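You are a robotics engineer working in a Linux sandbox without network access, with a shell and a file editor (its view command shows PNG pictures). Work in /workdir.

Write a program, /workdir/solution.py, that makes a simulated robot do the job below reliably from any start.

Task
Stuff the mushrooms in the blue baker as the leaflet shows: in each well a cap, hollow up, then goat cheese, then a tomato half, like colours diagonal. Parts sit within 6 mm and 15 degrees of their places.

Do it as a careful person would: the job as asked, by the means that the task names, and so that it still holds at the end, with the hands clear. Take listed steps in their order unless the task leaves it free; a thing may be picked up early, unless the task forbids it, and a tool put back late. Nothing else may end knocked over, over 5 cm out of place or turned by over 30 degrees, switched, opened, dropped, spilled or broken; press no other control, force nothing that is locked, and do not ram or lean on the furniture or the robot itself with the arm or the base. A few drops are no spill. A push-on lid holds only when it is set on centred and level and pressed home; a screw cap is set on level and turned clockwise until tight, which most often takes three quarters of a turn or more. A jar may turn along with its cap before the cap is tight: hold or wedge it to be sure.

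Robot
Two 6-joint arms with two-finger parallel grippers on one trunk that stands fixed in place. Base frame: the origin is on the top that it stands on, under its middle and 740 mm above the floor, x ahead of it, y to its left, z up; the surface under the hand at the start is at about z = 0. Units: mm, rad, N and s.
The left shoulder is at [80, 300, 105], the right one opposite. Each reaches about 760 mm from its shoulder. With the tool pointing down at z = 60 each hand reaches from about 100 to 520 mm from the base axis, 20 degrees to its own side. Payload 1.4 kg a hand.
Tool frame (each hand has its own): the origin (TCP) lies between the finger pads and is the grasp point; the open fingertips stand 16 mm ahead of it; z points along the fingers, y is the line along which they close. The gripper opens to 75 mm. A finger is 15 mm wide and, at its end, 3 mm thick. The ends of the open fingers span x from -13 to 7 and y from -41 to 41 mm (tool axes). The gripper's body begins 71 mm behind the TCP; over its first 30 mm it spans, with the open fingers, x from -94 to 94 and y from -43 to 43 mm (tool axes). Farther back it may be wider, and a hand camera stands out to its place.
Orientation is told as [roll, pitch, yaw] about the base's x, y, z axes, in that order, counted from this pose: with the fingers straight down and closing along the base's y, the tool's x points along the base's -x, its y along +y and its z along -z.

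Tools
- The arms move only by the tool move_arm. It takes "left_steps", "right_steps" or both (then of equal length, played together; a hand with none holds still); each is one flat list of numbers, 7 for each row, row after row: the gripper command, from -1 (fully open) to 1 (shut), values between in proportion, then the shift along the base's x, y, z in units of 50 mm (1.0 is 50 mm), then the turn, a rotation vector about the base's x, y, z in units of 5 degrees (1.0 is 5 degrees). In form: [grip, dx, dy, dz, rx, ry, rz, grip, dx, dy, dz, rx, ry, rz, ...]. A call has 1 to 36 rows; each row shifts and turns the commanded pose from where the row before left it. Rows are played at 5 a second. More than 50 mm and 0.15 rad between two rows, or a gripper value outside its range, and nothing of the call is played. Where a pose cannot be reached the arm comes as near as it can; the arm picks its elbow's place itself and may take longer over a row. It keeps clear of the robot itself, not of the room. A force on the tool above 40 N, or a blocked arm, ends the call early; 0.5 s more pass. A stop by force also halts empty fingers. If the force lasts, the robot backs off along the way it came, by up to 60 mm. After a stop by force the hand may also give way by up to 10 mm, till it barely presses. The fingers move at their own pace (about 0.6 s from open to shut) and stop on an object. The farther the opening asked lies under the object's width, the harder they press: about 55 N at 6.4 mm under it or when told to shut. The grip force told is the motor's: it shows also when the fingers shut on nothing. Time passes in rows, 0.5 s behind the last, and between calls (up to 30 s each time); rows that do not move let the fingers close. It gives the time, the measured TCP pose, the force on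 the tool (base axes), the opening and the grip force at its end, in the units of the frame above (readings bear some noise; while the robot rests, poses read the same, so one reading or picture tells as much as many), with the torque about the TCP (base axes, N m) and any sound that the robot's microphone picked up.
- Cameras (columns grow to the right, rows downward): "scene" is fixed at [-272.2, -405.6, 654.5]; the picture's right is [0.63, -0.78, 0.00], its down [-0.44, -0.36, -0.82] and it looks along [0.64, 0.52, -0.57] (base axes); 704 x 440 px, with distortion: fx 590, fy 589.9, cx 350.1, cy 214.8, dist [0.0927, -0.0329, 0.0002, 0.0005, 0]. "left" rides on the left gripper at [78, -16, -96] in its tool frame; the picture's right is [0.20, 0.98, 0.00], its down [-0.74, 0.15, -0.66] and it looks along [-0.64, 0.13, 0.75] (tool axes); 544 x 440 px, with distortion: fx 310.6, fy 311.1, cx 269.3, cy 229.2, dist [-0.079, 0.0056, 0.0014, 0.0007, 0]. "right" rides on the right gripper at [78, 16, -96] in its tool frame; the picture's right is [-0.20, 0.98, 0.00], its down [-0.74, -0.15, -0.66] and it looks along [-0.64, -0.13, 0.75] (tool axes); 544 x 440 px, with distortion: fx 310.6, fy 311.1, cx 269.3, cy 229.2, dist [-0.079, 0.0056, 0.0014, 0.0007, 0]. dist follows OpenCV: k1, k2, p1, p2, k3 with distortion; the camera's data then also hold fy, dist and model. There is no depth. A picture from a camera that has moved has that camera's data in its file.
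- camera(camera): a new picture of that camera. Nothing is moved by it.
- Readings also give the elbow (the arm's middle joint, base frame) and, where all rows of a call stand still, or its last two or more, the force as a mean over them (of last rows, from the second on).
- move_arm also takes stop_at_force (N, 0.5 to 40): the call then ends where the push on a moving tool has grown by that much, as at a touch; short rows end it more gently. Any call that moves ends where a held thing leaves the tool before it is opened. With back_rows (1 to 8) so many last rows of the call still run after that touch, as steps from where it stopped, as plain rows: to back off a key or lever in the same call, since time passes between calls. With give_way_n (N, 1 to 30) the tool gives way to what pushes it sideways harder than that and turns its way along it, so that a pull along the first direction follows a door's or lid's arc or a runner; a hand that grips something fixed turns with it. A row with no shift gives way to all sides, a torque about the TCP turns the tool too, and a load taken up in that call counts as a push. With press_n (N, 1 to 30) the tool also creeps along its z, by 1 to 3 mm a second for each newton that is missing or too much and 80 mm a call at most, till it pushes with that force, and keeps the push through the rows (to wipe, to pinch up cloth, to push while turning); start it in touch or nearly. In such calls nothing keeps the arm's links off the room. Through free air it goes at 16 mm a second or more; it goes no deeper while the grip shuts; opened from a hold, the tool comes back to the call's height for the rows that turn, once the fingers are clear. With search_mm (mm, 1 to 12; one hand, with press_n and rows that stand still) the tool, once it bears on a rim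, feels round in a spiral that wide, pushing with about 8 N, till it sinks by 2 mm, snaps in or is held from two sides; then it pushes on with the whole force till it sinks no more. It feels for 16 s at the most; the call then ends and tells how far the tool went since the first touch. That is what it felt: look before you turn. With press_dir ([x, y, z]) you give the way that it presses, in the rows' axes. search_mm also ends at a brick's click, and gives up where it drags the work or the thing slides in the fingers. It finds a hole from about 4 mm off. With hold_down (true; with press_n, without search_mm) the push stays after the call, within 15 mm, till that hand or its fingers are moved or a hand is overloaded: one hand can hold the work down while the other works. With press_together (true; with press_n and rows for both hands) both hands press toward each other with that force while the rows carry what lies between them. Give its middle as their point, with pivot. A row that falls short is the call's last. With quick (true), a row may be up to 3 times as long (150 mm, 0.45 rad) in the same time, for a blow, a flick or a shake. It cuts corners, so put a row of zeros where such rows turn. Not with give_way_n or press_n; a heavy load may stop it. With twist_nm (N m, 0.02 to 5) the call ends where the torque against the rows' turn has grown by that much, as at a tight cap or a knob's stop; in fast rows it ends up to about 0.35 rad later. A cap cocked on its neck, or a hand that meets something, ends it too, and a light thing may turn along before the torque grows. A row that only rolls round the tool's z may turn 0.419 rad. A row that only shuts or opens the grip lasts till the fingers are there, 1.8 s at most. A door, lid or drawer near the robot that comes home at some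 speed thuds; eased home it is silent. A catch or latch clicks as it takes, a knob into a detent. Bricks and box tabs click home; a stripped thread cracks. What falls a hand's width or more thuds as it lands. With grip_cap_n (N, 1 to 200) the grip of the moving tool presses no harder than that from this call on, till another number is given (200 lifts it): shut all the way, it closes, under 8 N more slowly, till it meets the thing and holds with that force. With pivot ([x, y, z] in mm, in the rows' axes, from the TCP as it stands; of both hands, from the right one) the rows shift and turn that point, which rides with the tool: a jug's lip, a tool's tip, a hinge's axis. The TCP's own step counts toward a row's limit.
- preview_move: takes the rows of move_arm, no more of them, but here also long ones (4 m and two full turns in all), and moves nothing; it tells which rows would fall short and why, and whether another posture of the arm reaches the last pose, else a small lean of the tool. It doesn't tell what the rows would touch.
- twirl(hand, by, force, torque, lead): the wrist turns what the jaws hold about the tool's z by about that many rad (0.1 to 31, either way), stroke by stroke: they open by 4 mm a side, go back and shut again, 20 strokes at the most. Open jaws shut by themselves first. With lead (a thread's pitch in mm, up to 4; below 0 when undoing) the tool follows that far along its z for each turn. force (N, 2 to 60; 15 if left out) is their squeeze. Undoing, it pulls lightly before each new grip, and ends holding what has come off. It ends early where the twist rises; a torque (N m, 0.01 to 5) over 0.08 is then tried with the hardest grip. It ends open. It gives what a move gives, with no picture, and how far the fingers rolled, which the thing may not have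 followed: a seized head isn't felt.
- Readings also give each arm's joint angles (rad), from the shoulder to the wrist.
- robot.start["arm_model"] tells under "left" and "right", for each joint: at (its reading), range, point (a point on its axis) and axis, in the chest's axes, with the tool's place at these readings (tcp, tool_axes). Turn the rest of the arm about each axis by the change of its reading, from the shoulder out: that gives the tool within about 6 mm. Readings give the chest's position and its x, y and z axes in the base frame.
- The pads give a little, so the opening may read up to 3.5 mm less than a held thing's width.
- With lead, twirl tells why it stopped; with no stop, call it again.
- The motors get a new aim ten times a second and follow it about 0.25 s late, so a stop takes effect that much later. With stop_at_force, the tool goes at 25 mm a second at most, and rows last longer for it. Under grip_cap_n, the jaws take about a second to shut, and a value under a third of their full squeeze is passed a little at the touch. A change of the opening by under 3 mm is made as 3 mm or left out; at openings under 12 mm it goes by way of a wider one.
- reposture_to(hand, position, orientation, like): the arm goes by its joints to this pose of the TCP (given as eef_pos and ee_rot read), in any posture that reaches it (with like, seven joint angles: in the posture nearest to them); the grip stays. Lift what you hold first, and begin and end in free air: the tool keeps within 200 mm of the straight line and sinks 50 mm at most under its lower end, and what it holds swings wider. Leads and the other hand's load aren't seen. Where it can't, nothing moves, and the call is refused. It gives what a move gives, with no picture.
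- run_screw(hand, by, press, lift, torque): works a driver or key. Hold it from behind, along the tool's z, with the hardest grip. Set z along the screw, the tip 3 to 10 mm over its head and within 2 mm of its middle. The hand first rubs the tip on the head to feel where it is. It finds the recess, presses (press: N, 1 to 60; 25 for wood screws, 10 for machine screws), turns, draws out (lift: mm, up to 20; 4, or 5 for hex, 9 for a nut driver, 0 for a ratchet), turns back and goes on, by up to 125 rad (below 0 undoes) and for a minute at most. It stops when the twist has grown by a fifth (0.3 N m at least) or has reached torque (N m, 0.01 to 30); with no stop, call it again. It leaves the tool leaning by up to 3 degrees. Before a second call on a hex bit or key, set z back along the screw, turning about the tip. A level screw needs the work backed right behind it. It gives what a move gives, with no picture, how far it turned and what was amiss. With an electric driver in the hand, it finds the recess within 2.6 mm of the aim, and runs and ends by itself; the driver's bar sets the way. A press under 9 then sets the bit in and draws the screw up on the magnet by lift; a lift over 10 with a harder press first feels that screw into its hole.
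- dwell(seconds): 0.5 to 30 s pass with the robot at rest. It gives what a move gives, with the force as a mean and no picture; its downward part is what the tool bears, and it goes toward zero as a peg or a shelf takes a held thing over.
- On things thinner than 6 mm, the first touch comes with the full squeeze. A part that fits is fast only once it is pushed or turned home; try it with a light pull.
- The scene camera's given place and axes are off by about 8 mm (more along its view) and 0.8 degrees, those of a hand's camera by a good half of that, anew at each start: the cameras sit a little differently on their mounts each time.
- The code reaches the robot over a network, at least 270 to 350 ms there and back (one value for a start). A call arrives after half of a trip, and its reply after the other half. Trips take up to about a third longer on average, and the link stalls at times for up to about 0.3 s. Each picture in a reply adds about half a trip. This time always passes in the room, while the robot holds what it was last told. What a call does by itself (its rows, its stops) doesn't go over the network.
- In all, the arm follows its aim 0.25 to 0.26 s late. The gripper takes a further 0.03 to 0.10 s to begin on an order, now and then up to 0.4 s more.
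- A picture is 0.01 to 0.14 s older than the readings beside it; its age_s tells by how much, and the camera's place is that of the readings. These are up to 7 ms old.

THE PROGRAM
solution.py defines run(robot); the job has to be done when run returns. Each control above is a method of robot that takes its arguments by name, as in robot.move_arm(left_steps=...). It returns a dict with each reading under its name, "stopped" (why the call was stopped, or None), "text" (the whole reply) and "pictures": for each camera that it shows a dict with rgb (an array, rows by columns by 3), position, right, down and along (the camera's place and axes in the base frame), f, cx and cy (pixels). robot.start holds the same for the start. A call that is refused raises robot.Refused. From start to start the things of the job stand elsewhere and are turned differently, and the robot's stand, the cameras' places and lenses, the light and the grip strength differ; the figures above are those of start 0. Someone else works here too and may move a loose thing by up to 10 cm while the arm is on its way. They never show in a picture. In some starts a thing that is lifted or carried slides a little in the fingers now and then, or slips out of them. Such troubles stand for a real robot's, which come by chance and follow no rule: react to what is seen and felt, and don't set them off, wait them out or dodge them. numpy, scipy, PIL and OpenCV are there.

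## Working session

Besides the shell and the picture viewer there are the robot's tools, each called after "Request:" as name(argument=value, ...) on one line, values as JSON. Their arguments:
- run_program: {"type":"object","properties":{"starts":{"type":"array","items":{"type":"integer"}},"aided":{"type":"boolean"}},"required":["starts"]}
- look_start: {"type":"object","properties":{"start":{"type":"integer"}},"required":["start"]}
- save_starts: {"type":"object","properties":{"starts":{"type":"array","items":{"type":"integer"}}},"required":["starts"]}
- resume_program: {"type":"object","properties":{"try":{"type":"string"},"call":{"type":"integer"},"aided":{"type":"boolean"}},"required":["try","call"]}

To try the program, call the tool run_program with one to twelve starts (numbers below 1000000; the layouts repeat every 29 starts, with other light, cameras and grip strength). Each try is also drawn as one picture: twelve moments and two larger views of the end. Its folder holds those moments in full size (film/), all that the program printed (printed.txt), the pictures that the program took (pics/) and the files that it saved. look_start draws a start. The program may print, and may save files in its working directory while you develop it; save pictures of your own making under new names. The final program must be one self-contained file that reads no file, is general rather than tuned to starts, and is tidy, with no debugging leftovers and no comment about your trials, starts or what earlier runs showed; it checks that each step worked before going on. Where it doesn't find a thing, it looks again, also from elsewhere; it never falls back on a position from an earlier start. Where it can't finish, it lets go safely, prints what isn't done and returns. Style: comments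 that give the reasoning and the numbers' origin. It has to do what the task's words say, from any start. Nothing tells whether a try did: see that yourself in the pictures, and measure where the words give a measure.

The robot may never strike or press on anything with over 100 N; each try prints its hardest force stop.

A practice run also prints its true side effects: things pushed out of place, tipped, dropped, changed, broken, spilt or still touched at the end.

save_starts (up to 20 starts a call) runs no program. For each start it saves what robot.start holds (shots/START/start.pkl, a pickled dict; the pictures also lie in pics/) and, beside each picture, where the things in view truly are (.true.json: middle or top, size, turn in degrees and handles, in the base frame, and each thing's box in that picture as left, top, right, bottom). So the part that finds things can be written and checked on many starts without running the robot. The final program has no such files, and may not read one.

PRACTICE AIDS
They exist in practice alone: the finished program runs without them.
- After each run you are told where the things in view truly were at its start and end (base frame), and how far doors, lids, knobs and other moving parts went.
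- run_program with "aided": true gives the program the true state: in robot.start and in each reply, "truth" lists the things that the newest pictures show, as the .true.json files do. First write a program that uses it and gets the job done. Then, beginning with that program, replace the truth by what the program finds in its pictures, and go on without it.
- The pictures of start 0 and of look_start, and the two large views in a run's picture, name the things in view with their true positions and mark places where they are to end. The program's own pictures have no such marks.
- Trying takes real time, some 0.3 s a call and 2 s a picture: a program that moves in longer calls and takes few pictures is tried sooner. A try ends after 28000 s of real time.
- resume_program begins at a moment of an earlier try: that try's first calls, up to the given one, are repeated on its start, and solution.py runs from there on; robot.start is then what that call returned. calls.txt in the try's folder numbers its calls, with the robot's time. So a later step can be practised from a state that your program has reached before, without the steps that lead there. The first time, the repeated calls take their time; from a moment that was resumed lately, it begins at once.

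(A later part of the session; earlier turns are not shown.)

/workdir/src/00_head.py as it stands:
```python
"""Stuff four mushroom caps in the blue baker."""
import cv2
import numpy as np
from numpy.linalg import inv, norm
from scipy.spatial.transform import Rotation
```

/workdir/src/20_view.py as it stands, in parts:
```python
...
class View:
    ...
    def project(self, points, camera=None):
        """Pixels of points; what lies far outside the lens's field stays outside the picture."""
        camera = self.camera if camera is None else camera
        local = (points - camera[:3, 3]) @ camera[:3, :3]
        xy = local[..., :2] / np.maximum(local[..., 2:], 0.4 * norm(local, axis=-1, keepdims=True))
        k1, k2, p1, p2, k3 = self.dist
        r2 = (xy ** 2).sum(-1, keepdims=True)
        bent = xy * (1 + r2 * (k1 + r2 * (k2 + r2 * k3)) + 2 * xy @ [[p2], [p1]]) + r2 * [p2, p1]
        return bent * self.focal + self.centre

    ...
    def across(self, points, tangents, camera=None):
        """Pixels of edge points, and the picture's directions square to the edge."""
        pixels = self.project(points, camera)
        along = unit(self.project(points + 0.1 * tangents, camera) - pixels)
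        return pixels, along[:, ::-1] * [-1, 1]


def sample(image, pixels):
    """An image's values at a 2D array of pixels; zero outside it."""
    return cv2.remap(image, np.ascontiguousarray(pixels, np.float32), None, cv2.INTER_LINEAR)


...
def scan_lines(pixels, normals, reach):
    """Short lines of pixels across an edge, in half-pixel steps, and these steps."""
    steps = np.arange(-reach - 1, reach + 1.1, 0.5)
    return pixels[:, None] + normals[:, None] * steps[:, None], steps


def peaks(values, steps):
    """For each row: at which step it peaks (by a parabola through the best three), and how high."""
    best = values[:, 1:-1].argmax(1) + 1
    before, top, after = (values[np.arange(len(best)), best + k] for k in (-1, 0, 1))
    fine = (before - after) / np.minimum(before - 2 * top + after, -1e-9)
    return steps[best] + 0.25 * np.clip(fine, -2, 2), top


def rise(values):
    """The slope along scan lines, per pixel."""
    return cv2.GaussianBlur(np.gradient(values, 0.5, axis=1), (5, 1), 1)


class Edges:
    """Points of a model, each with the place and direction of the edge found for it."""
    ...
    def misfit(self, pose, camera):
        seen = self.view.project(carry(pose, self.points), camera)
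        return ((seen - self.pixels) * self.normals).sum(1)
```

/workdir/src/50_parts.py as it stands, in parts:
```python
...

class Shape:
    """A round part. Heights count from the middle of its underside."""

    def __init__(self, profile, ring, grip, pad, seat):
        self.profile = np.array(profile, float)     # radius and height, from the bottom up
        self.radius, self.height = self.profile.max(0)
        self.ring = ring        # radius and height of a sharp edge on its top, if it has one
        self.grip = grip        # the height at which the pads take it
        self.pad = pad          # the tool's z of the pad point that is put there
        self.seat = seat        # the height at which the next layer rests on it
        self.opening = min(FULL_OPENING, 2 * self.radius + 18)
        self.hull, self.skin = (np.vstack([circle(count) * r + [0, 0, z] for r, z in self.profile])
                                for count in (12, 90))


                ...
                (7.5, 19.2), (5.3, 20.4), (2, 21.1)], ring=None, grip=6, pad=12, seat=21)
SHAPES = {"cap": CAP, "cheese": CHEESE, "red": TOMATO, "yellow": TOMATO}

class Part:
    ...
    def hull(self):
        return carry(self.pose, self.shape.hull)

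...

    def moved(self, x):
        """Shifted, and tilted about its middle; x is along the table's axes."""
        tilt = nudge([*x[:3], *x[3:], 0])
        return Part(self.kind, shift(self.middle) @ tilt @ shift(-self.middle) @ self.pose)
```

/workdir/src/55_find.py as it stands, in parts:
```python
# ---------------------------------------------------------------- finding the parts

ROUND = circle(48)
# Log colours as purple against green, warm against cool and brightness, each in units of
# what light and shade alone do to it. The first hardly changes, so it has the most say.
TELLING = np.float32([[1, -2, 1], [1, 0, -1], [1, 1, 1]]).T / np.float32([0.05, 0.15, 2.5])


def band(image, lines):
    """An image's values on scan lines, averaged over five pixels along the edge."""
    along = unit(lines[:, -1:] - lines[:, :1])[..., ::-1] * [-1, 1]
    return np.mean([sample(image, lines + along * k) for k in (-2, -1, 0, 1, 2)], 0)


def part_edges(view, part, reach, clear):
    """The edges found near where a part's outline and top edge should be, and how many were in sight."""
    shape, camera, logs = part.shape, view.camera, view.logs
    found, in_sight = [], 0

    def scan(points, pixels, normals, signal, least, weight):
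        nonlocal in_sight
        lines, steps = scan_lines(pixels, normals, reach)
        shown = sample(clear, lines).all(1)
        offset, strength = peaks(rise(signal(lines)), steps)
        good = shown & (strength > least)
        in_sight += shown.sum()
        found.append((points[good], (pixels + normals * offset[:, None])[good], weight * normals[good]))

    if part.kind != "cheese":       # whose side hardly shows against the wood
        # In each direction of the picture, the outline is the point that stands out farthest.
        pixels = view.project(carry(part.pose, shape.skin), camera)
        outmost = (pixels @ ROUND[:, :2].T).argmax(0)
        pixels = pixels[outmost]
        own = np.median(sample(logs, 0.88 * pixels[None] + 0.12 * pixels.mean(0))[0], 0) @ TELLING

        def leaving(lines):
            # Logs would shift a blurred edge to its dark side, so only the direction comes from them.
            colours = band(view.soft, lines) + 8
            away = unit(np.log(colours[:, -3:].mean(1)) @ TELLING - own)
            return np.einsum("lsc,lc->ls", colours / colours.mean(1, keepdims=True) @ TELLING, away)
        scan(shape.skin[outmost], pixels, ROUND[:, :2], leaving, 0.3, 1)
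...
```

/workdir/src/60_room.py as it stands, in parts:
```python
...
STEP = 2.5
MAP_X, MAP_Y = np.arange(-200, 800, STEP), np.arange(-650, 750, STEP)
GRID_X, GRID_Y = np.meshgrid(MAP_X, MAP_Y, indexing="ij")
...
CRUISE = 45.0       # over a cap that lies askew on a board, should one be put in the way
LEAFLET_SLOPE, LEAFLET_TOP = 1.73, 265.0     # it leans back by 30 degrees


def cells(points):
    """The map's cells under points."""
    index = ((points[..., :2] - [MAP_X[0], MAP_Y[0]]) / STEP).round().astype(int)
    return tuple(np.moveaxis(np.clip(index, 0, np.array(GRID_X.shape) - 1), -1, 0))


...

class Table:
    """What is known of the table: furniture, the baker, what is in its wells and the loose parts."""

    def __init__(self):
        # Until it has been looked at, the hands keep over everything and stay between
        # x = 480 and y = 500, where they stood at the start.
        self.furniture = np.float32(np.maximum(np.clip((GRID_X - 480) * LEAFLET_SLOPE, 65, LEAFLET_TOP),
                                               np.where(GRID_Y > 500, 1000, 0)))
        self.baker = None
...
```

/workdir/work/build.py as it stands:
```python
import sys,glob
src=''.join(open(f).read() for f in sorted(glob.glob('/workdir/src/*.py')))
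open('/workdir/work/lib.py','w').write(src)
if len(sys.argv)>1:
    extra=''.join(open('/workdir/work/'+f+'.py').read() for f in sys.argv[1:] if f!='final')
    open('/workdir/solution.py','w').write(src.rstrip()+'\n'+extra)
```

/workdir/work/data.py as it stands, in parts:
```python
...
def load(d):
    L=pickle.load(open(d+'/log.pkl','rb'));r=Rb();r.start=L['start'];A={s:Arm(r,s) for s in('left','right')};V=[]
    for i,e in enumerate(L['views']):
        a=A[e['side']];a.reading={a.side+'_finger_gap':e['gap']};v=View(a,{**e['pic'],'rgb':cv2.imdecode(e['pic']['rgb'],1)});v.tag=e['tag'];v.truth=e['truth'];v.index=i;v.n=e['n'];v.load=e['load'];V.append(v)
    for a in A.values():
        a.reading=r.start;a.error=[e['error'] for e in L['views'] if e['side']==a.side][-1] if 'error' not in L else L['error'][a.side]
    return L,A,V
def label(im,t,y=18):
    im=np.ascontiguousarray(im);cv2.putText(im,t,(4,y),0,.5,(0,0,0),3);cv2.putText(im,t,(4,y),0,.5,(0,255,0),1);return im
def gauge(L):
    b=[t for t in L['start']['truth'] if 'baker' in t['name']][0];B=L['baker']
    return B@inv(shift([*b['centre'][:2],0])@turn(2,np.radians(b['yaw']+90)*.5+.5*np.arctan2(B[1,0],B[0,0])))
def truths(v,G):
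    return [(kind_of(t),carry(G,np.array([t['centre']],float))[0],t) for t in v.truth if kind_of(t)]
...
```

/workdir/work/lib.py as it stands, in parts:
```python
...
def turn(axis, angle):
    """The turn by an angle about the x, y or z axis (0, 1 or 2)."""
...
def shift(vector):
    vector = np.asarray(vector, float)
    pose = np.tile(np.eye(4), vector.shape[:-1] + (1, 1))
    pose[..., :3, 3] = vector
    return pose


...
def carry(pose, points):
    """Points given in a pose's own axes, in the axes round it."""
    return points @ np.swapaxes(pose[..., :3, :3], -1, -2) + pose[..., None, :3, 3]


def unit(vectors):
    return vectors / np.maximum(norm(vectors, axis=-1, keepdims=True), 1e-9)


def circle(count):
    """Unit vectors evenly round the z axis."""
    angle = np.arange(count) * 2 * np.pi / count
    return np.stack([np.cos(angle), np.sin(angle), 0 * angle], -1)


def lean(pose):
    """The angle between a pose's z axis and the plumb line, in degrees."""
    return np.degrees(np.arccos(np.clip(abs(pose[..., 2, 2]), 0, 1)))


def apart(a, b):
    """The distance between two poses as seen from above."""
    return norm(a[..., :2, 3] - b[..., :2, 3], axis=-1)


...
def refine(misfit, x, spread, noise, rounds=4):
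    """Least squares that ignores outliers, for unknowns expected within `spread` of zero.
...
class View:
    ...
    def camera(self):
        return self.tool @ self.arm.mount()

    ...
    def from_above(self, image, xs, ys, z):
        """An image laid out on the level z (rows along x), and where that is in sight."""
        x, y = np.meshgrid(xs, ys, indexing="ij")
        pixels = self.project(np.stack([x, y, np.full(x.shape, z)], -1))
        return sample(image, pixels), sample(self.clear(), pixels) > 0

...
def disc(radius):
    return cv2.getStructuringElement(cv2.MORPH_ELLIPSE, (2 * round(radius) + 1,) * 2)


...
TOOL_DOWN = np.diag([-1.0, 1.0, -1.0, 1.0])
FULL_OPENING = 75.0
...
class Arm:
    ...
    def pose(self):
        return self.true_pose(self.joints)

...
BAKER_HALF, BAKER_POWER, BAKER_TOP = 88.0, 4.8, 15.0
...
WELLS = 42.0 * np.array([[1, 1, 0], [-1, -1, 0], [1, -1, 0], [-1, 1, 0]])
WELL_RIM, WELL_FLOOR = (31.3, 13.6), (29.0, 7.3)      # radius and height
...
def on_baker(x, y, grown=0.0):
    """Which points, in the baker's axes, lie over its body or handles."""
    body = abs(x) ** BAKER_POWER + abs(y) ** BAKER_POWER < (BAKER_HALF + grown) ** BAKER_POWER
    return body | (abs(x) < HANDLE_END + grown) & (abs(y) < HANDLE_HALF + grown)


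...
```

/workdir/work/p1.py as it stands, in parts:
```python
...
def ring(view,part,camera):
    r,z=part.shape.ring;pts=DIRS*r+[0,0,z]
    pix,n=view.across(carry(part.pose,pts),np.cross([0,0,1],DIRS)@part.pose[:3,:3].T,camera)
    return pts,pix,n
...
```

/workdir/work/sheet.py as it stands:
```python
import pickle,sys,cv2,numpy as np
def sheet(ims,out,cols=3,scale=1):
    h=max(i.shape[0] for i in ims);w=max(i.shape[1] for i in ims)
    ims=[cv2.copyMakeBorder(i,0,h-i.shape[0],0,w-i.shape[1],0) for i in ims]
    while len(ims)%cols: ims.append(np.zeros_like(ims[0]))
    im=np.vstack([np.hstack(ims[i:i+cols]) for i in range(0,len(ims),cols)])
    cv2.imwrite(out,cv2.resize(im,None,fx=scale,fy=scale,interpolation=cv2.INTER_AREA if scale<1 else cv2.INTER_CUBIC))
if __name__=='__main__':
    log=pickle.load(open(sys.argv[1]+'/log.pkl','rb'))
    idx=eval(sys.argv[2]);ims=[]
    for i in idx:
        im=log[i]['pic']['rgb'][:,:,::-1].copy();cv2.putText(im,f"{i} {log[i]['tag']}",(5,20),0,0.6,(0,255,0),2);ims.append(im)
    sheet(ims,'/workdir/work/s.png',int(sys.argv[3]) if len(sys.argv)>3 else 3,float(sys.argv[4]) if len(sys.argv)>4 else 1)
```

```bash
cd /workdir && python3 - <<'E'
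p='/workdir/src/60_room.py';s=open(p).read()
a=s.index('class Table:')
open('/workdir/src/62_table.py','w').write('''# ---------------------------------------------------------------- the table

LEAFLET_SLOPE, LEAFLET_TOP = 1.73, 265.0      # it leans back by 30 degrees
BOARD, SLATE = (220, 175, 12), (280, 145, 7)
LAYERS = 3


def mosaic(views):
    """The table from above, in log colours against the wood's, and where it was seen."""
    total, weights = 0, 0
    for view in views:
        logs, seen = view.from_above(view.logs - view.wood, MAP_X, MAP_Y, 4)
        x, y, z = view.camera[:3, 3]
        # Steep views count most, and each fades out at its borders so that it leaves no seam.
        steep = z ** 2 / ((GRID_X - x) ** 2 + (GRID_Y - y) ** 2 + z ** 2)
        weight = steep ** 6 * np.minimum(cv2.distanceTransform(np.uint8(seen), cv2.DIST_L2, 3), 8)
        total, weights = total + logs * weight[..., None], weights + weight
    return np.float32(total / np.maximum(weights, 1e-9)[..., None]), weights > 0


def find_slab(shade, size):
    """The cells under a slab of this size that has more `shade` than the table; none if there is none."""
    contrast = np.clip((shade - cv2.GaussianBlur(shade, (0, 0), 6 / STEP)) / 0.04, -1, 1)

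    def inside(x, y, yaw, grown):
        u, v = x * np.cos(yaw) + y * np.sin(yaw), y * np.cos(yaw) - x * np.sin(yaw)
        return (abs(u) < size[0] / 2 + grown) & (abs(v) < size[1] / 2 + grown)
    x, y = np.meshgrid(*[np.arange(-68, 69) * STEP] * 2, indexing="ij")
    best = (0.3, np.zeros(shade.shape, bool))
    for yaw in np.radians(np.arange(0, 180, 2)):
        border = 2.0 * inside(x, y, yaw, 0) - inside(x, y, yaw, -6) - inside(x, y, yaw, 6)
        score = cv2.filter2D(contrast, -1, border / abs(border).sum())
        i, j = np.unravel_index(score.argmax(), score.shape)
        if score[i, j] > best[0]:
            best = (score[i, j], inside(GRID_X - MAP_X[i], GRID_Y - MAP_Y[j], yaw, 0))
    return best[1]


def find_furniture(warmth, seen):
    """The heights of the leaflets ahead and the wall at the left: where the wood ends in a long line."""
    def wood_ends(axis, length):
        drop = np.roll(warmth, 2, axis) - np.roll(warmth, -2, axis)
        drop = np.where(np.roll(seen, 2, axis) & np.roll(seen, -2, axis), drop, 0)
        return median_filter(drop, np.roll([1, int(length / STEP)], axis)) > 0.12
    ahead = (GRID_X > 420) & (wood_ends(0, 140) & (GRID_X < 620) | ~seen)
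    # The line is met 5 mm early, which is the margin; 15 mm more are kept at its ends.
    behind = cv2.dilate(np.uint8(np.maximum.accumulate(ahead, 0)), np.ones((1, 13)))
    heights = np.minimum(behind.cumsum(0) * STEP * LEAFLET_SLOPE, LEAFLET_TOP)
    aside = (GRID_Y > 460) & (wood_ends(1, 300) | ~seen)
    edge = np.append(MAP_Y[aside[cells(np.array([380.0, 0]))[0]]], MAP_Y[-1])[0]
    # The walls stand 35 mm off the table's edges.
    return np.float32(np.where((GRID_Y > edge + 30) | (GRID_X > 700), 1000, heights))


class Table:
    """What is known of the table: furniture, the baker, what is in its wells and the loose parts."""

    def __init__(self):
        # Until it has been looked at, the hands keep high and go little beyond where they begin.
        self.furniture = np.float32(np.maximum(np.clip((GRID_X - 440) * LEAFLET_SLOPE, 65, LEAFLET_TOP),
                                               np.where(GRID_Y > 500, 1000, 0)))
        self.ground = np.zeros_like(self.furniture)
        self.bare = np.zeros(GRID_X.shape, bool)
        self.baker = None
        self.stacks = [[] for _ in WELLS]       # the parts in each well, in the baker's axes
        self.loose = []

    def survey(self, views):
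        colours, seen = mosaic(views)
        warmth = colours[..., 0] - colours[..., 2]
        self.furniture = find_furniture(warmth, seen)
        board, slate = find_slab(colours.mean(2), BOARD), find_slab(-warmth, SLATE)
        plates = (abs(GRID_X - 60) < 36) & (abs(abs(GRID_Y) - 300) < 101)       # under the arms
        self.ground = np.float32(np.max([board * BOARD[2], slate * SLATE[2], plates * 10], 0))
        # Bare ground is of one hue all over; cables and the like are not.
        hue = cv2.GaussianBlur(colours[..., 0] - 2 * colours[..., 1] + colours[..., 2], (0, 0), 1)
        self.bare = seen & (cv2.morphologyEx(hue, cv2.MORPH_GRADIENT, disc(2)) < 0.1)

    def place_of(self, well):
        """The part that the leaflet shows next in a well, in the baker's axes."""
        kinds = ["cap", "cheese", "red" if WELLS[well, 0] * WELLS[well, 1] > 0 else "yellow"]
        layer = len(self.stacks[well])
        height = WELL_FLOOR[1] + sum(SHAPES[kind].seat for kind in kinds[:layer])
        return Part(kinds[layer], shift(WELLS[well] + [0, 0, height]))

    @property
    def placed(self):
        return [part.within(self.baker) for stack in self.stacks for part in stack]

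    def heights(self, without=None):
        """The height of whatever stands on each cell of the map."""
        heights = self.ground.copy()
        if self.baker is not None:
            local = carry(inv(self.baker), np.stack([GRID_X, GRID_Y, 0 * GRID_X], -1))
            heights[on_baker(local[..., 0], local[..., 1])] = BAKER_TOP
        for part in sorted(self.loose + self.placed, key=lambda part: part.hull[:, 2].max()):
            if part is not without:
                outline = cv2.convexHull(np.stack(cells(part.hull)[::-1], -1).astype(np.int32))
                cv2.fillConvexPoly(heights, outline, part.hull[:, 2].max())
        return np.maximum(heights, self.furniture)


''')
s=s[:a].replace("LEAFLET_SLOPE, LEAFLET_TOP = 1.73, 265.0     # it leans back by 30 degrees\n","")
open(p,'w').write(s)
p='/workdir/src/00_head.py';s=open(p).read()
s=s.replace("from scipy.spatial","from scipy.ndimage import median_filter\nfrom scipy.spatial");open(p,'w').write(s)
p='/workdir/src/50_parts.py';s=open(p).read()
s=s.replace('''    def moved(self''','''    def within(self, frame):
        """The same part in the axes round the frame that its pose is given in."""
        return Part(self.kind, frame @ self.pose)

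    def moved(self''').rstrip()+'\n\n\n';open(p,'w').write(s)
p='/workdir/src/55_find.py';s=open(p).read().rstrip()+'\n\n\n';open(p,'w').write(s)
E
python3 work/build.py; cd work; cat > m2.py <<'E'
from data import *
out=[]
for d in sorted(glob.glob(sys.argv[1]))[-9:]:
    L,A,V=load(d);V=[v for v in V if v.tag=='survey'];T=Table();t=time.time();T.survey(V);c,seen=mosaic(V)
    im=np.clip(np.exp(c)*[170,130,95]*seen[...,None],0,255).astype(np.uint8)
    im[T.furniture>0]=im[T.furniture>0]*.5+[0,0,127];im[cv2.morphologyEx(T.ground,cv2.MORPH_GRADIENT,np.ones((2,2)))>0]=(0,255,0);im[~T.bare&seen]=im[~T.bare&seen]*.6+[90,0,0]
    out.append(label(cv2.resize(im[70:370,100:][::-1,::-1,::-1].copy(),None,fx=1.15,fy=1.15),d[-2:]+f' {time.time()-t:.1f}s'))
sheet(out,'s.png',3,1)
E
python3 m2.py '/workdir/runs/010_*'
```

```text
(no output)
```

View /workdir/work/s.png

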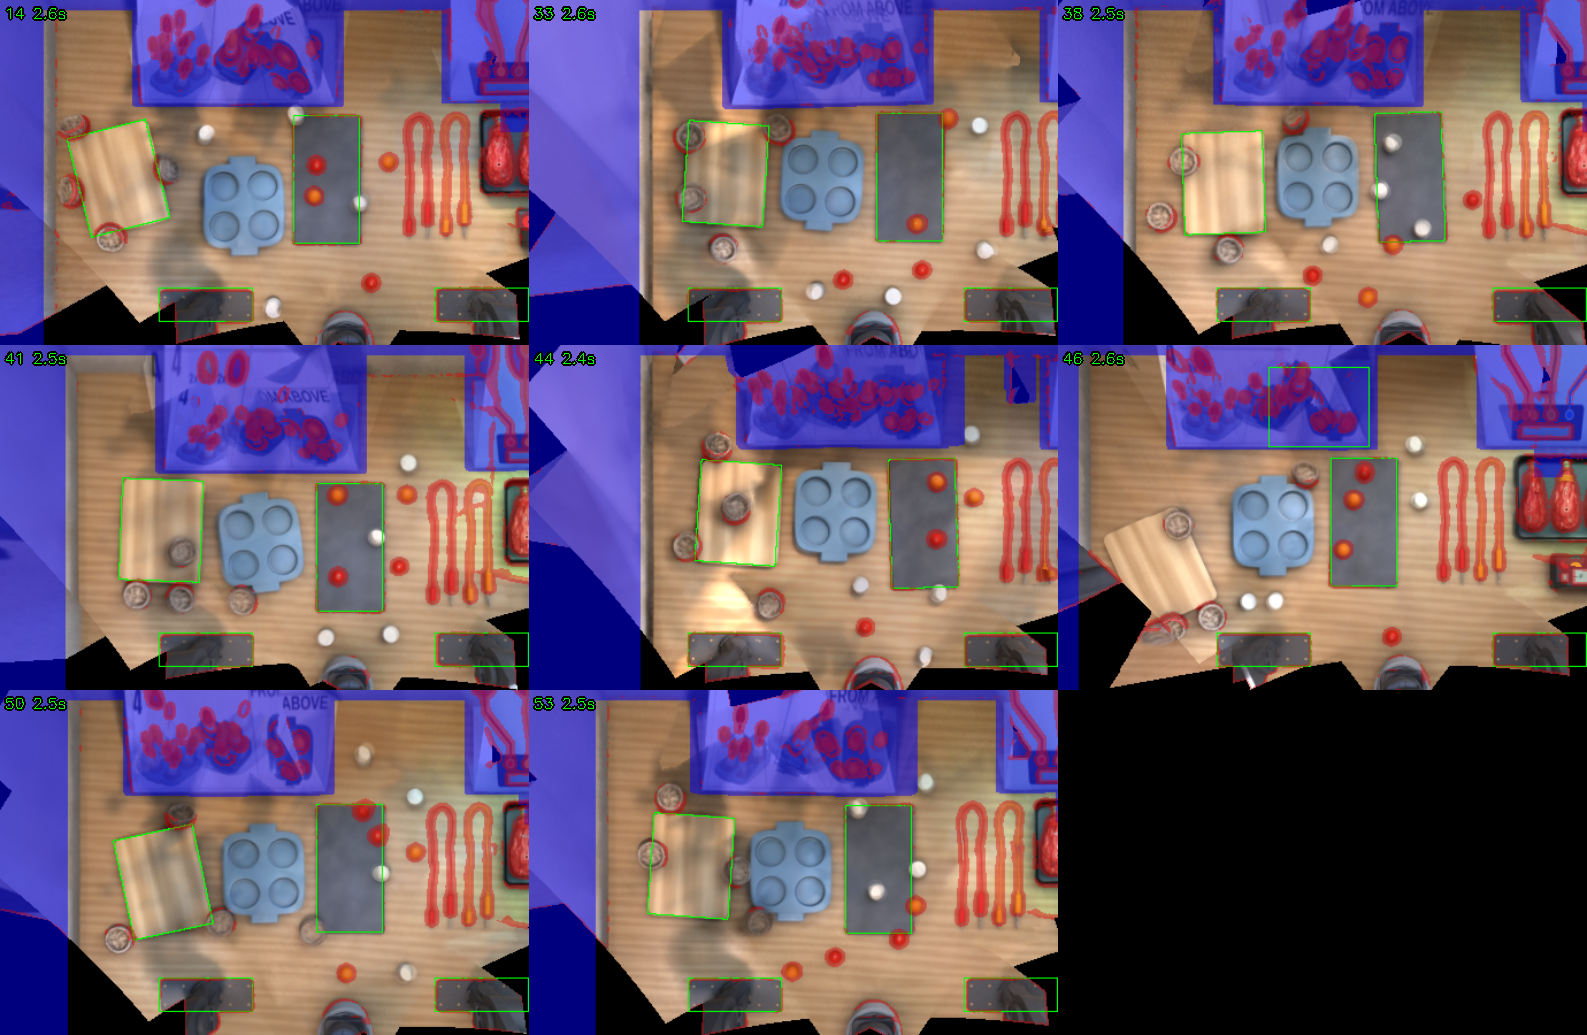

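```bash
cd /workdir && python3 - <<'E'
p='/workdir/src/62_table.py';s=open(p).read()
a=s.index('def find_furniture');b=s.index('class Table:')
s=s[:a]+'''def find_furniture(warmth, seen):
    """The heights of the leaflets ahead and the wall at the left: where the wood ends in a long line."""
    def wood_ends(axis):
        """From -1 where the wood goes on to 1 where it ends; what wasn't seen is in doubt."""
        drop = np.roll(warmth, 2, axis) - np.roll(warmth, -2, axis)
        return np.where(np.roll(seen, 2, axis) & np.roll(seen, -2, axis),
                        np.clip(drop / 0.12 - 1, -1, 1), 0.2)
    heights = np.where(~seen & (GRID_X > 450), LEAFLET_TOP, 0)
    ends = np.where(abs(GRID_X - 520) < 100, wood_ends(0), -1)
    for _ in range(2):      # this job's leaflet and that of the job next to it
        score = uniform_filter(ends, (3, int(LEAFLET_WIDTH / STEP)))
        i, j = np.unravel_index(score.argmax(), score.shape)
        # 6 mm are added before it and 10 mm at its ends, for what the pictures are off.
        behind = abs(GRID_Y - MAP_Y[j]) < LEAFLET_WIDTH / 2 + 10
        heights = np.maximum(heights, behind * np.clip((GRID_X - MAP_X[i] + 6) * LEAFLET_SLOPE, 0, LEAFLET_TOP))
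        ends[behind] = -1
    along = wood_ends(1)[abs(MAP_X - 380) < 200].mean(0)
    edge = np.append(MAP_Y[(MAP_Y > 460) & (along > 0)], MAP_Y[-1])[0]
    # The walls stand 35 mm off the table's edges.
    return np.float32(np.where((GRID_Y > edge + 30) | (GRID_X > 700), 1000, heights))


'''+s[b:]
s=s.replace("LEAFLET_SLOPE, LEAFLET_TOP = 1.73, 265.0 ","LEAFLET_WIDTH, LEAFLET_TOP, LEAFLET_SLOPE = 420.0, 265.0, 1.73 ")
s=s.replace("def find_slab(shade, size):","def find_slab(shade, free, size):").replace("/ 0.04, -1, 1)\n","/ 0.04, -1, 1) * free\n")
s=s.replace("        board, slate = find_slab(colours.mean(2), BOARD), find_slab(-warmth, SLATE)\n","        free = seen & (self.furniture == 0)\n        board, slate = find_slab(colours.mean(2), free, BOARD), find_slab(-warmth, free, SLATE)\n")
open(p,'w').write(s)
p='/workdir/src/00_head.py';s=open(p).read()
s=s.replace("median_filter","uniform_filter");open(p,'w').write(s)
E
python3 work/build.py; cd work; python3 m2.py '/workdir/runs/010_*'; python3 -c "
import cv2;a=cv2.imread('s.png');cv2.imwrite('s.png',cv2.resize(a,None,fx=.7,fy=.7,interpolation=cv2.INTER_AREA))"
```

```text
(no output)
```

View /workdir/work/s.png

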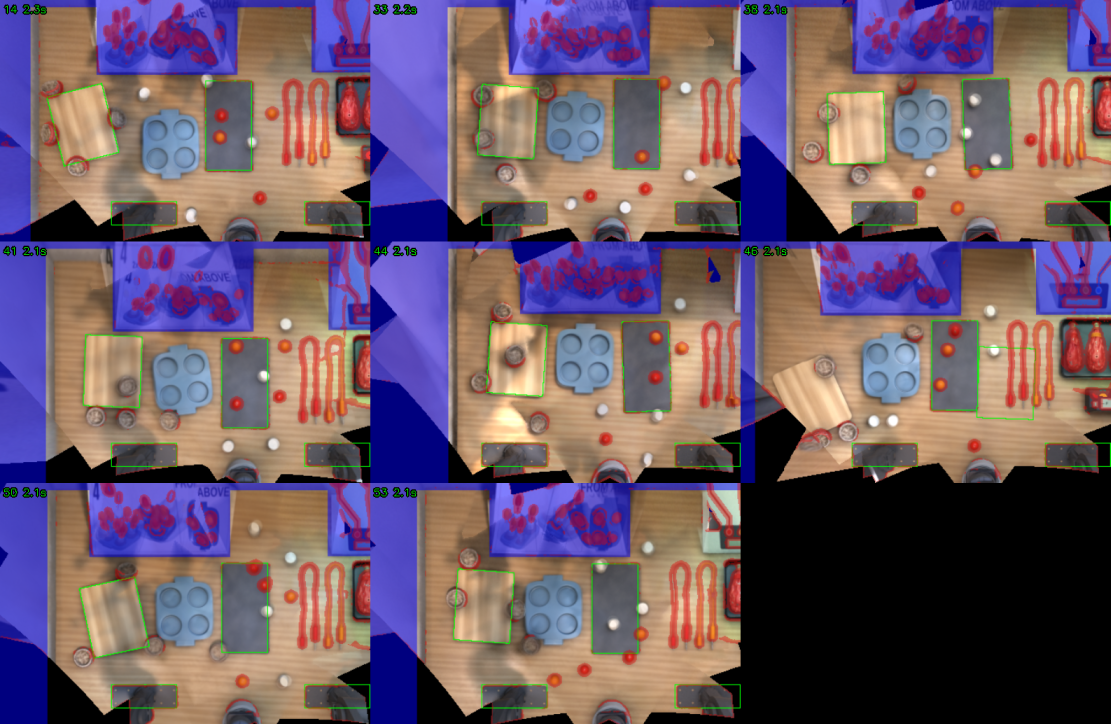

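```bash
cd /workdir && python3 - <<'E'
p='/workdir/src/62_table.py';s=open(p).read()
s=s.replace('''    ends = np.where(abs(GRID_X - 520) < 100, wood_ends(0), -1)
    for _ in range(2):      # this job's leaflet and that of the job next to it
        score = uniform_filter(ends, (3, int(LEAFLET_WIDTH / STEP)))
        i, j = np.unravel_index(score.argmax(), score.shape)
''','''    score = uniform_filter(wood_ends(0), (3, int(LEAFLET_WIDTH / STEP))) + 1
    for side in (abs(GRID_Y - 150) < 250, GRID_Y < -400):       # this job's, and the next job's
        i, j = np.unravel_index((score * side * (abs(GRID_X - 520) < 100)).argmax(), score.shape)
''').replace("        ends[behind] = -1\n","")
a=s.index('        free = seen');b=s.index('    def place_of')
s=s[:a]+'''        # Bare ground is of one hue all over; cables and the like are not.
        hue = cv2.GaussianBlur(colours[..., 0] - 2 * colours[..., 1] + colours[..., 2], (0, 0), 1)
        free = seen & (self.furniture == 0)
        self.bare = free & (cv2.morphologyEx(hue, cv2.MORPH_GRADIENT, disc(2)) < 0.1)
        wood = cv2.erode(np.uint8(self.bare & (warmth > -0.35)), disc(2))
        board, slate = find_slab(colours.mean(2), wood, BOARD), find_slab(-warmth, free, SLATE)
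        plates = (abs(GRID_X - 60) < 36) & (abs(abs(GRID_Y) - 300) < 101)       # under the arms
        self.ground = np.float32(np.max([board * BOARD[2], slate * SLATE[2], plates * 10], 0))

'''+s[b:]
s=s.replace("best = (0.3, np.zeros","best = (0.2, np.zeros")
open(p,'w').write(s)
E
python3 work/build.py; cd work; python3 m2.py '/workdir/runs/010_*'; python3 -c "
import cv2;a=cv2.imread('s.png');cv2.imwrite('s.png',cv2.resize(a,None,fx=.6,fy=.6,interpolation=cv2.INTER_AREA))"
```

```text
(no output)
```

View /workdir/work/s.png

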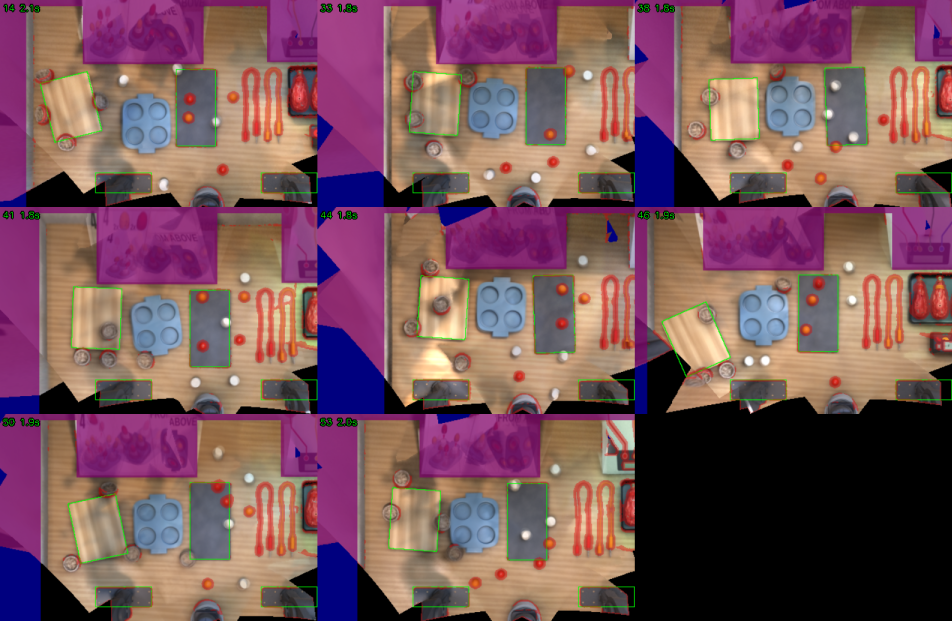

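```bash
cd /workdir/work && cat > m3.py <<'E'
from data import *
out=[]
for d in(33,44,53,14):
    L,A,V=load(f'/workdir/runs/010_start{d}');V=[v for v in V if v.tag=='survey'];T=Table();T.survey(V);c,seen=mosaic(V)
    im=np.clip(np.exp(c)*[170,130,95]*seen[...,None],0,255).astype(np.uint8);im[T.furniture>0]=im[T.furniture>0]*.7+[0,0,70]
    out.append(cv2.resize(im[180:380,:200][::-1,::-1,::-1].copy(),None,fx=1.8,fy=1.8))
sheet(out,'s.png',4,1)
E
python3 m3.py
```

```text
(no output)
```

View /workdir/work/s.png

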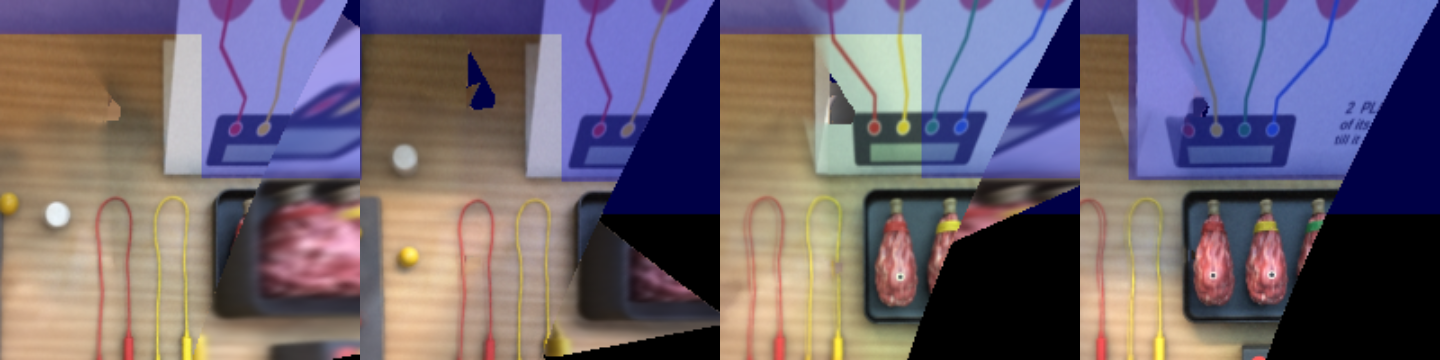

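```bash
cd /workdir && python3 - <<'E'
p='/workdir/src/62_table.py';s=open(p).read()
s=s.replace("(3, int(LEAFLET_WIDTH / STEP))) + 1","(3, int(LEAFLET_WIDTH / STEP)), mode=\"constant\") + 1")
open(p,'w').write(s)
p='/workdir/src/20_view.py';s=open(p).read()
s=s.replace("r2 = (xy ** 2).sum(-1, keepdims=True)","r2 = np.minimum((xy ** 2).sum(-1, keepdims=True), 1.8)      # 1.8 is just past the corners")
open(p,'w').write(s)

p='/workdir/src/50_parts.py';s=open(p).read()
a=s.index('class Shape');b=s.index('SHAPES =')
s=s[:a]+'''FINGERTIP = 15.0        # the tool's z of the fingers' ends


class Shape:
    """A round part. Heights count from the middle of its underside."""

    def __init__(self, profile, ring, grip, tips, seat):
        self.profile = np.array(profile, float)     # radius and height, from the bottom up
        self.radius, self.height = self.profile.max(0)
        self.ring = ring        # radius and height of a sharp edge on its top, if it has one
        self.grip = grip        # the height at which the pads take it
        self.tips = tips        # how far down the fingertips may reach
        self.seat = seat        # the height at which the next layer rests on it
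        self.hull, self.skin = (np.vstack([circle(count) * r + [0, 0, z] for r, z in self.profile])
                                for count in (12, 90))

    def opening(self, play):
        return min(FULL_OPENING, 2 * (self.radius + play))

    def hold(self, pitch):
        """The tool's pose on the part, leaning by `pitch` about the line between the pads."""
        # The fingertips are 12 mm wide, with their middle at x = 2.
        depth = (self.grip - self.tips - 6 * abs(np.sin(pitch))) / np.cos(pitch)
        return shift([0, 0, self.grip]) @ turn(1, pitch) @ TOOL_DOWN @ shift([-2, 0, depth - FINGERTIP])


# The profiles come from outlines fitted in close pictures. The fingertips stay over
# what surrounds each part in its place: the baker's top, the cap's rim, the cheese.
CAP = Shape([(16, 0), (21, 2.2), (24.8, 5.2), (27.8, 9), (29.6, 14), (29.7, 17.5), (28.5, 21),
             (25.7, 24.3)], ring=(22.6, 24), grip=16, tips=9.5, seat=14)
CHEESE = Shape([(17, 0), (17, 20)], ring=(16.3, 20), grip=16.5, tips=11.5, seat=20)
TOMATO = Shape([(12.8, 0), (13.1, 3), (13.1, 6), (12.8, 9), (12.1, 12.1), (11, 15.2), (9.4, 17.3),
                (7.5, 19.2), (5.3, 20.4), (2, 21.1)], ring=None, grip=7, tips=2, seat=21)
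'''+s[b:]
open(p,'w').write(s)

open('/workdir/src/55_find.py','w').write('''# ---------------------------------------------------------------- finding the parts

ROUND = circle(48)
# Log colours as purple against green, warm against cool and brightness, each in units of
# what light and shade alone do to it. The first hardly changes, so it has the most say.
TELLING = np.float32([[1, -2, 1], [1, 0, -1], [1, 1, 1]]).T / np.float32([0.05, 0.15, 2.5])
# What a real part reaches and plugs, cables and meat don't: the share of its edge that
# fits within a pixel, and how well its inside stands out. A cap's edge is the faintest.
LEAST_FIT = {"cap": 0.66, "cheese": 0.78, "red": 0.78, "yellow": 0.78}
LEAST_CONTRAST = {"cap": 0.35, "cheese": 0.92, "red": 0.6, "yellow": 0.6}


def band(image, lines):
    """An image's values on scan lines, averaged over five pixels along the edge."""
    along = unit(lines[:, -1:] - lines[:, :1])[..., ::-1] * [-1, 1]
    return np.mean([sample(image, lines + along * k) for k in (-2, -1, 0, 1, 2)], 0)


def part_edges(view, part, reach, clear):
    """The edges found near a part's outline and top edge, and for each point if it is in sight."""
    shape, camera = part.shape, view.camera
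    found, in_sight = [], []

    def scan(points, pixels, normals, signal, least, weight):
        lines, steps = scan_lines(pixels, normals, reach)
        offset, strength = peaks(rise(signal(band(view.soft, lines) + 8)), steps)
        in_sight.append(sample(clear, lines).all(1))
        good = in_sight[-1] & (strength > least)
        found.append((points[good], (pixels + normals * offset[:, None])[good], weight * normals[good]))

    def leaving_own_colour(colours):
        # Logs would shift a blurred edge to its dark side, so only the direction comes from them.
        away = unit(np.log(colours[:, -3:].mean(1)) @ TELLING - own)
        return np.einsum("lsc,lc->ls", colours / colours.mean(1, keepdims=True) @ TELLING, away)

    def crossing_ring(colours):
        # Outward, a cap's dark hollow gives way to its light rim, and a cheese's white ends.
        values = colours @ ([1, 1, 1] if part.kind == "cap" else [-1, 0, -2])
        return values / abs(values).mean(1, keepdims=True)

    if part.kind != "cheese":       # whose side hardly shows against the wood
        # In each direction of the picture, the outline is the point that stands out farthest.
        pixels = view.project(carry(part.pose, shape.skin), camera)
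        outmost = (pixels @ ROUND[:, :2].T).argmax(0)
        inner = (0.88 * pixels[outmost] + 0.12 * pixels[outmost].mean(0))[None]
        shown = sample(clear, inner)[0] > 0
        own = np.median(sample(view.logs, inner)[0, shown | ~shown.any()], 0) @ TELLING
        scan(shape.skin[outmost], pixels[outmost], ROUND[:, :2], leaving_own_colour, 0.3, 1)
    if shape.ring:
        points = ROUND * shape.ring[0] + [0, 0, shape.ring[1]]
        tangents = np.cross([0, 0, 1], ROUND) @ part.pose[:3, :3].T
        # A cap's rim is rounded, so the light shifts that edge, and it counts for less.
        scan(points, *view.across(carry(part.pose, points), tangents, camera), crossing_ring, 0.025,
             0.4 if part.kind == "cap" else 1)
    return Edges(view, *map(np.concatenate, zip(*found))), np.concatenate(in_sight)


def fit_part(view, guess, spread, reaches, clear):
    """Fit a part's edges. Gives the part, the share of them in sight and the share of those that agree."""
    camera, x = view.camera, np.zeros(5)
    for reach in reaches:
        edges, in_sight = part_edges(view, guess.moved(x), reach, clear)
        x = refine(lambda x: edges.misfit(guess.moved(x).pose, camera), x, spread, max(0.5, reach / 5), 3)
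    # Close by, a part's own unevenness shows: 0.6 mm are allowed for it.
    part = guess.moved(x)
    allowed = max(1, 0.6 * view.focal[0] / norm(part.middle - camera[:3, 3]))
    agree = (abs(edges.misfit(part.pose, camera)) < allowed).sum()
    return part, in_sight.mean(), agree / max(in_sight.sum(), 1)


def refit_part(view, guess, spread, hiding=()):
    """A part that is expected within some millimetres of a guess, or None."""
    clear, best = view.clear(hiding), (LEAST_FIT[guess.kind] - 0.15, None)
    for offset in [np.zeros(3), *(circle(6) * 5)]:
        part, shown, agree = fit_part(view, guess.moved([*offset, 0, 0]), spread, (10, 7, 5, 3, 2), clear)
        if shown > 0.4 and agree > best[0] and norm(part.middle - guess.middle) < 15:
            best = (agree, part)
        if best[0] > LEAST_FIT[guess.kind]:
            break
    return best[1]


def tints(view, kind):
    """Pictures in one of which a kind of part stands out from its ground by about 1 or more."""
    r, g, b = np.moveaxis(view.logs, -1, 0)
    purple = r - 2 * g + b
    # A cap is more purple than the wood by 0.13, and warmer than the slate by 0.35.
    return np.dstack({"cap": [purple / 0.07, (r - b) / 0.3], "cheese": [np.minimum(r, b) / 0.25],
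                      "red": [purple / 0.4], "yellow": [-purple / 0.4]}[kind])


def spot_parts(view, kind, tint):
    """Rough places of such parts: where the tint drops off all round a circle of their size."""
    step, shape, camera = 2.0, SHAPES[kind], view.camera[:3, 3]
    level = 4 + (shape.height if kind == "cheese" else shape.height / 2)
    reach = 1.5 * (camera[2] - level)       # beyond it the view is too flat
    xs, ys = (np.arange(max(low, middle - reach), min(high, middle + reach), step)
              for middle, low, high in zip(camera, (-40, -380), (680, 700)))
    tint, seen = view.from_above(tint, xs, ys, level)
    tint[~seen] = np.nan
    tint = np.atleast_3d(cv2.GaussianBlur(tint, (3, 3), 0.8))

    def ahead(image, mm):
        return np.roll(image, -(mm / step).round().astype(int), (0, 1))
    score = 0
    for way in circle(16)[:, :2]:
        drop = np.nan_to_num(np.clip(ahead(tint, -3 * way) - ahead(tint, 3 * way), -1, 1)).max(2)
        # A slanting view or a tilt makes an oval of the circle.
        score = score + np.max([ahead(drop, (shape.radius + k) * way) for k in (-4, 0, 4)], 0) / 16
    score = cv2.GaussianBlur(score, (0, 0), 1.5)
    best = (score == cv2.dilate(score, disc(shape.radius / step))) & (score > 0.62)
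    return [Part(kind, shift([xs[i], ys[j], 4])) for i, j in np.argwhere(best)]


def stands_out(view, part, tint, clear):
    """From 0 to 1, how far a part's whole inside has more of the tint than what is round it."""
    radius, height = part.shape.ring if part.kind == "cheese" else (part.shape.radius, part.shape.grip)
    rim = view.project(carry(part.pose, ROUND * radius + [0, 0, height]))
    rays = rim.mean(0) + np.array([0.2, 0.4, 0.6, 0.8, 1.35])[:, None, None] * (rim - rim.mean(0))
    values, seen = np.atleast_3d(sample(cv2.blur(tint, (3, 3)), rays)), sample(clear, rays) > 0
    if not (seen[:-1].any() and seen[-1].any()):
        return 0
    drops = np.percentile(values[:-1][seen[:-1]], 40, axis=0) - values[-1][seen[-1]]
    return np.clip(drops.max(1), 0, 1).mean()


def find_parts(view, wanted, hiding=()):
    """The parts in a view, of those for which `wanted` holds, each with a mark for how well it shows."""
    found, clear = [], view.clear(hiding)
    for kind in SHAPES:
        tint = tints(view, kind)
        for rough in filter(wanted, spot_parts(view, kind, tint)):
            if stands_out(view, rough, tint, clear) < 0.9 * LEAST_CONTRAST[kind]:
                continue
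            part, shown, agree = rough, 0, 0
            # Most parts lie level; one that doesn't fit so may lean on an edge, any way round.
            for tilt in [(0, 0), *(circle(5)[:, :2] * 0.45)]:
                fit = fit_part(view, rough.moved([0, 0, 0, *tilt]), [10, 10, 6, 0.25, 0.25], (8, 5, 3, 2), clear)
                if fit[2] > agree + 0.05:
                    part, shown, agree = fit
                if not 0.2 < agree < 0.85:
                    break
            if (shown > 0.7 and agree > LEAST_FIT[kind] and wanted(part)
                    and stands_out(view, part, tint, clear) > LEAST_CONTRAST[kind]):
                sight = view.camera[:3, 3] - part.middle
                found.append((part, shown * agree * unit(sight)[2] / norm(sight)))
    return found


''')
E
python3 work/build.py; cd work; cat > p11.py <<'E'
from data import *
from multiprocessing import Pool
cv2.setNumThreads(1)
def one(d):
    L,A,V=load(d);G=gauge(L);V=[v for v in V if v.tag=='survey'];T=Table();T.survey(V);t0=time.time()
    F=[x for v in V for x in find_parts(v,lambda p:T.furniture[cells(p.middle)]==0 and lean(p.pose)<50 and -12<p.pose[2,3]<30)]
    K=[]
    for p,m in sorted(F,key=lambda x:-x[1]):
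        for k in K:
            if apart(k[0].pose,p.pose)<max(k[0].shape.radius,p.shape.radius): k[1]+=1;break
        else: K.append([p,1])
    TT={(k,*np.round(c/8)):(k,c) for v in V for k,c,t in truths(v,G)}.values();s=d[-2:]+f' {time.time()-t0:.0f}s true {len(TT)} n '
    for k,c in TT:
        m=[q for q in K if q[0].kind==k and norm(q[0].middle-c)<14];s+=f'{m[0][1]} ' if m else f'MISS({k},{c.round()}) '
        K=[q for q in K if not any(q is z for z in m)]
    return s+''.join(f' FALSE({q.kind},{q.middle.round()},{n})' for q,n in K)
if __name__=='__main__': print('\n'.join(Pool(2).map(one,sorted(glob.glob(sys.argv[1])))))
E
export OMP_NUM_THREADS=1 OPENBLAS_NUM_THREADS=1; python3 p11.py '/workdir/runs/010_*'
```

```text
14 6s true 12 n 1 5 6 3 4 8 7 4 8 3 1 1 
33 4s true 12 n 2 2 4 4 2 4 4 5 6 2 3 3 
38 6s true 12 n 2 10 3 6 4 4 2 5 6 2 5 2 
41 5s true 12 n 2 5 7 4 4 8 6 2 4 2 3 6 
44 5s true 12 n 1 1 3 3 3 4 4 7 3 2 5 3 
46 7s true 12 n 3 4 6 3 7 1 4 6 4 7 3 6  FALSE(cap,[ 355. -289.   15.],1) FALSE(cap,[ 425. -310.   16.],1)
50 6s true 12 n 6 3 6 5 4 4 2 3 4 8 5 6 
53 5s true 12 n 2 4 3 5 5 4 8 5 4 3 3 5 
```

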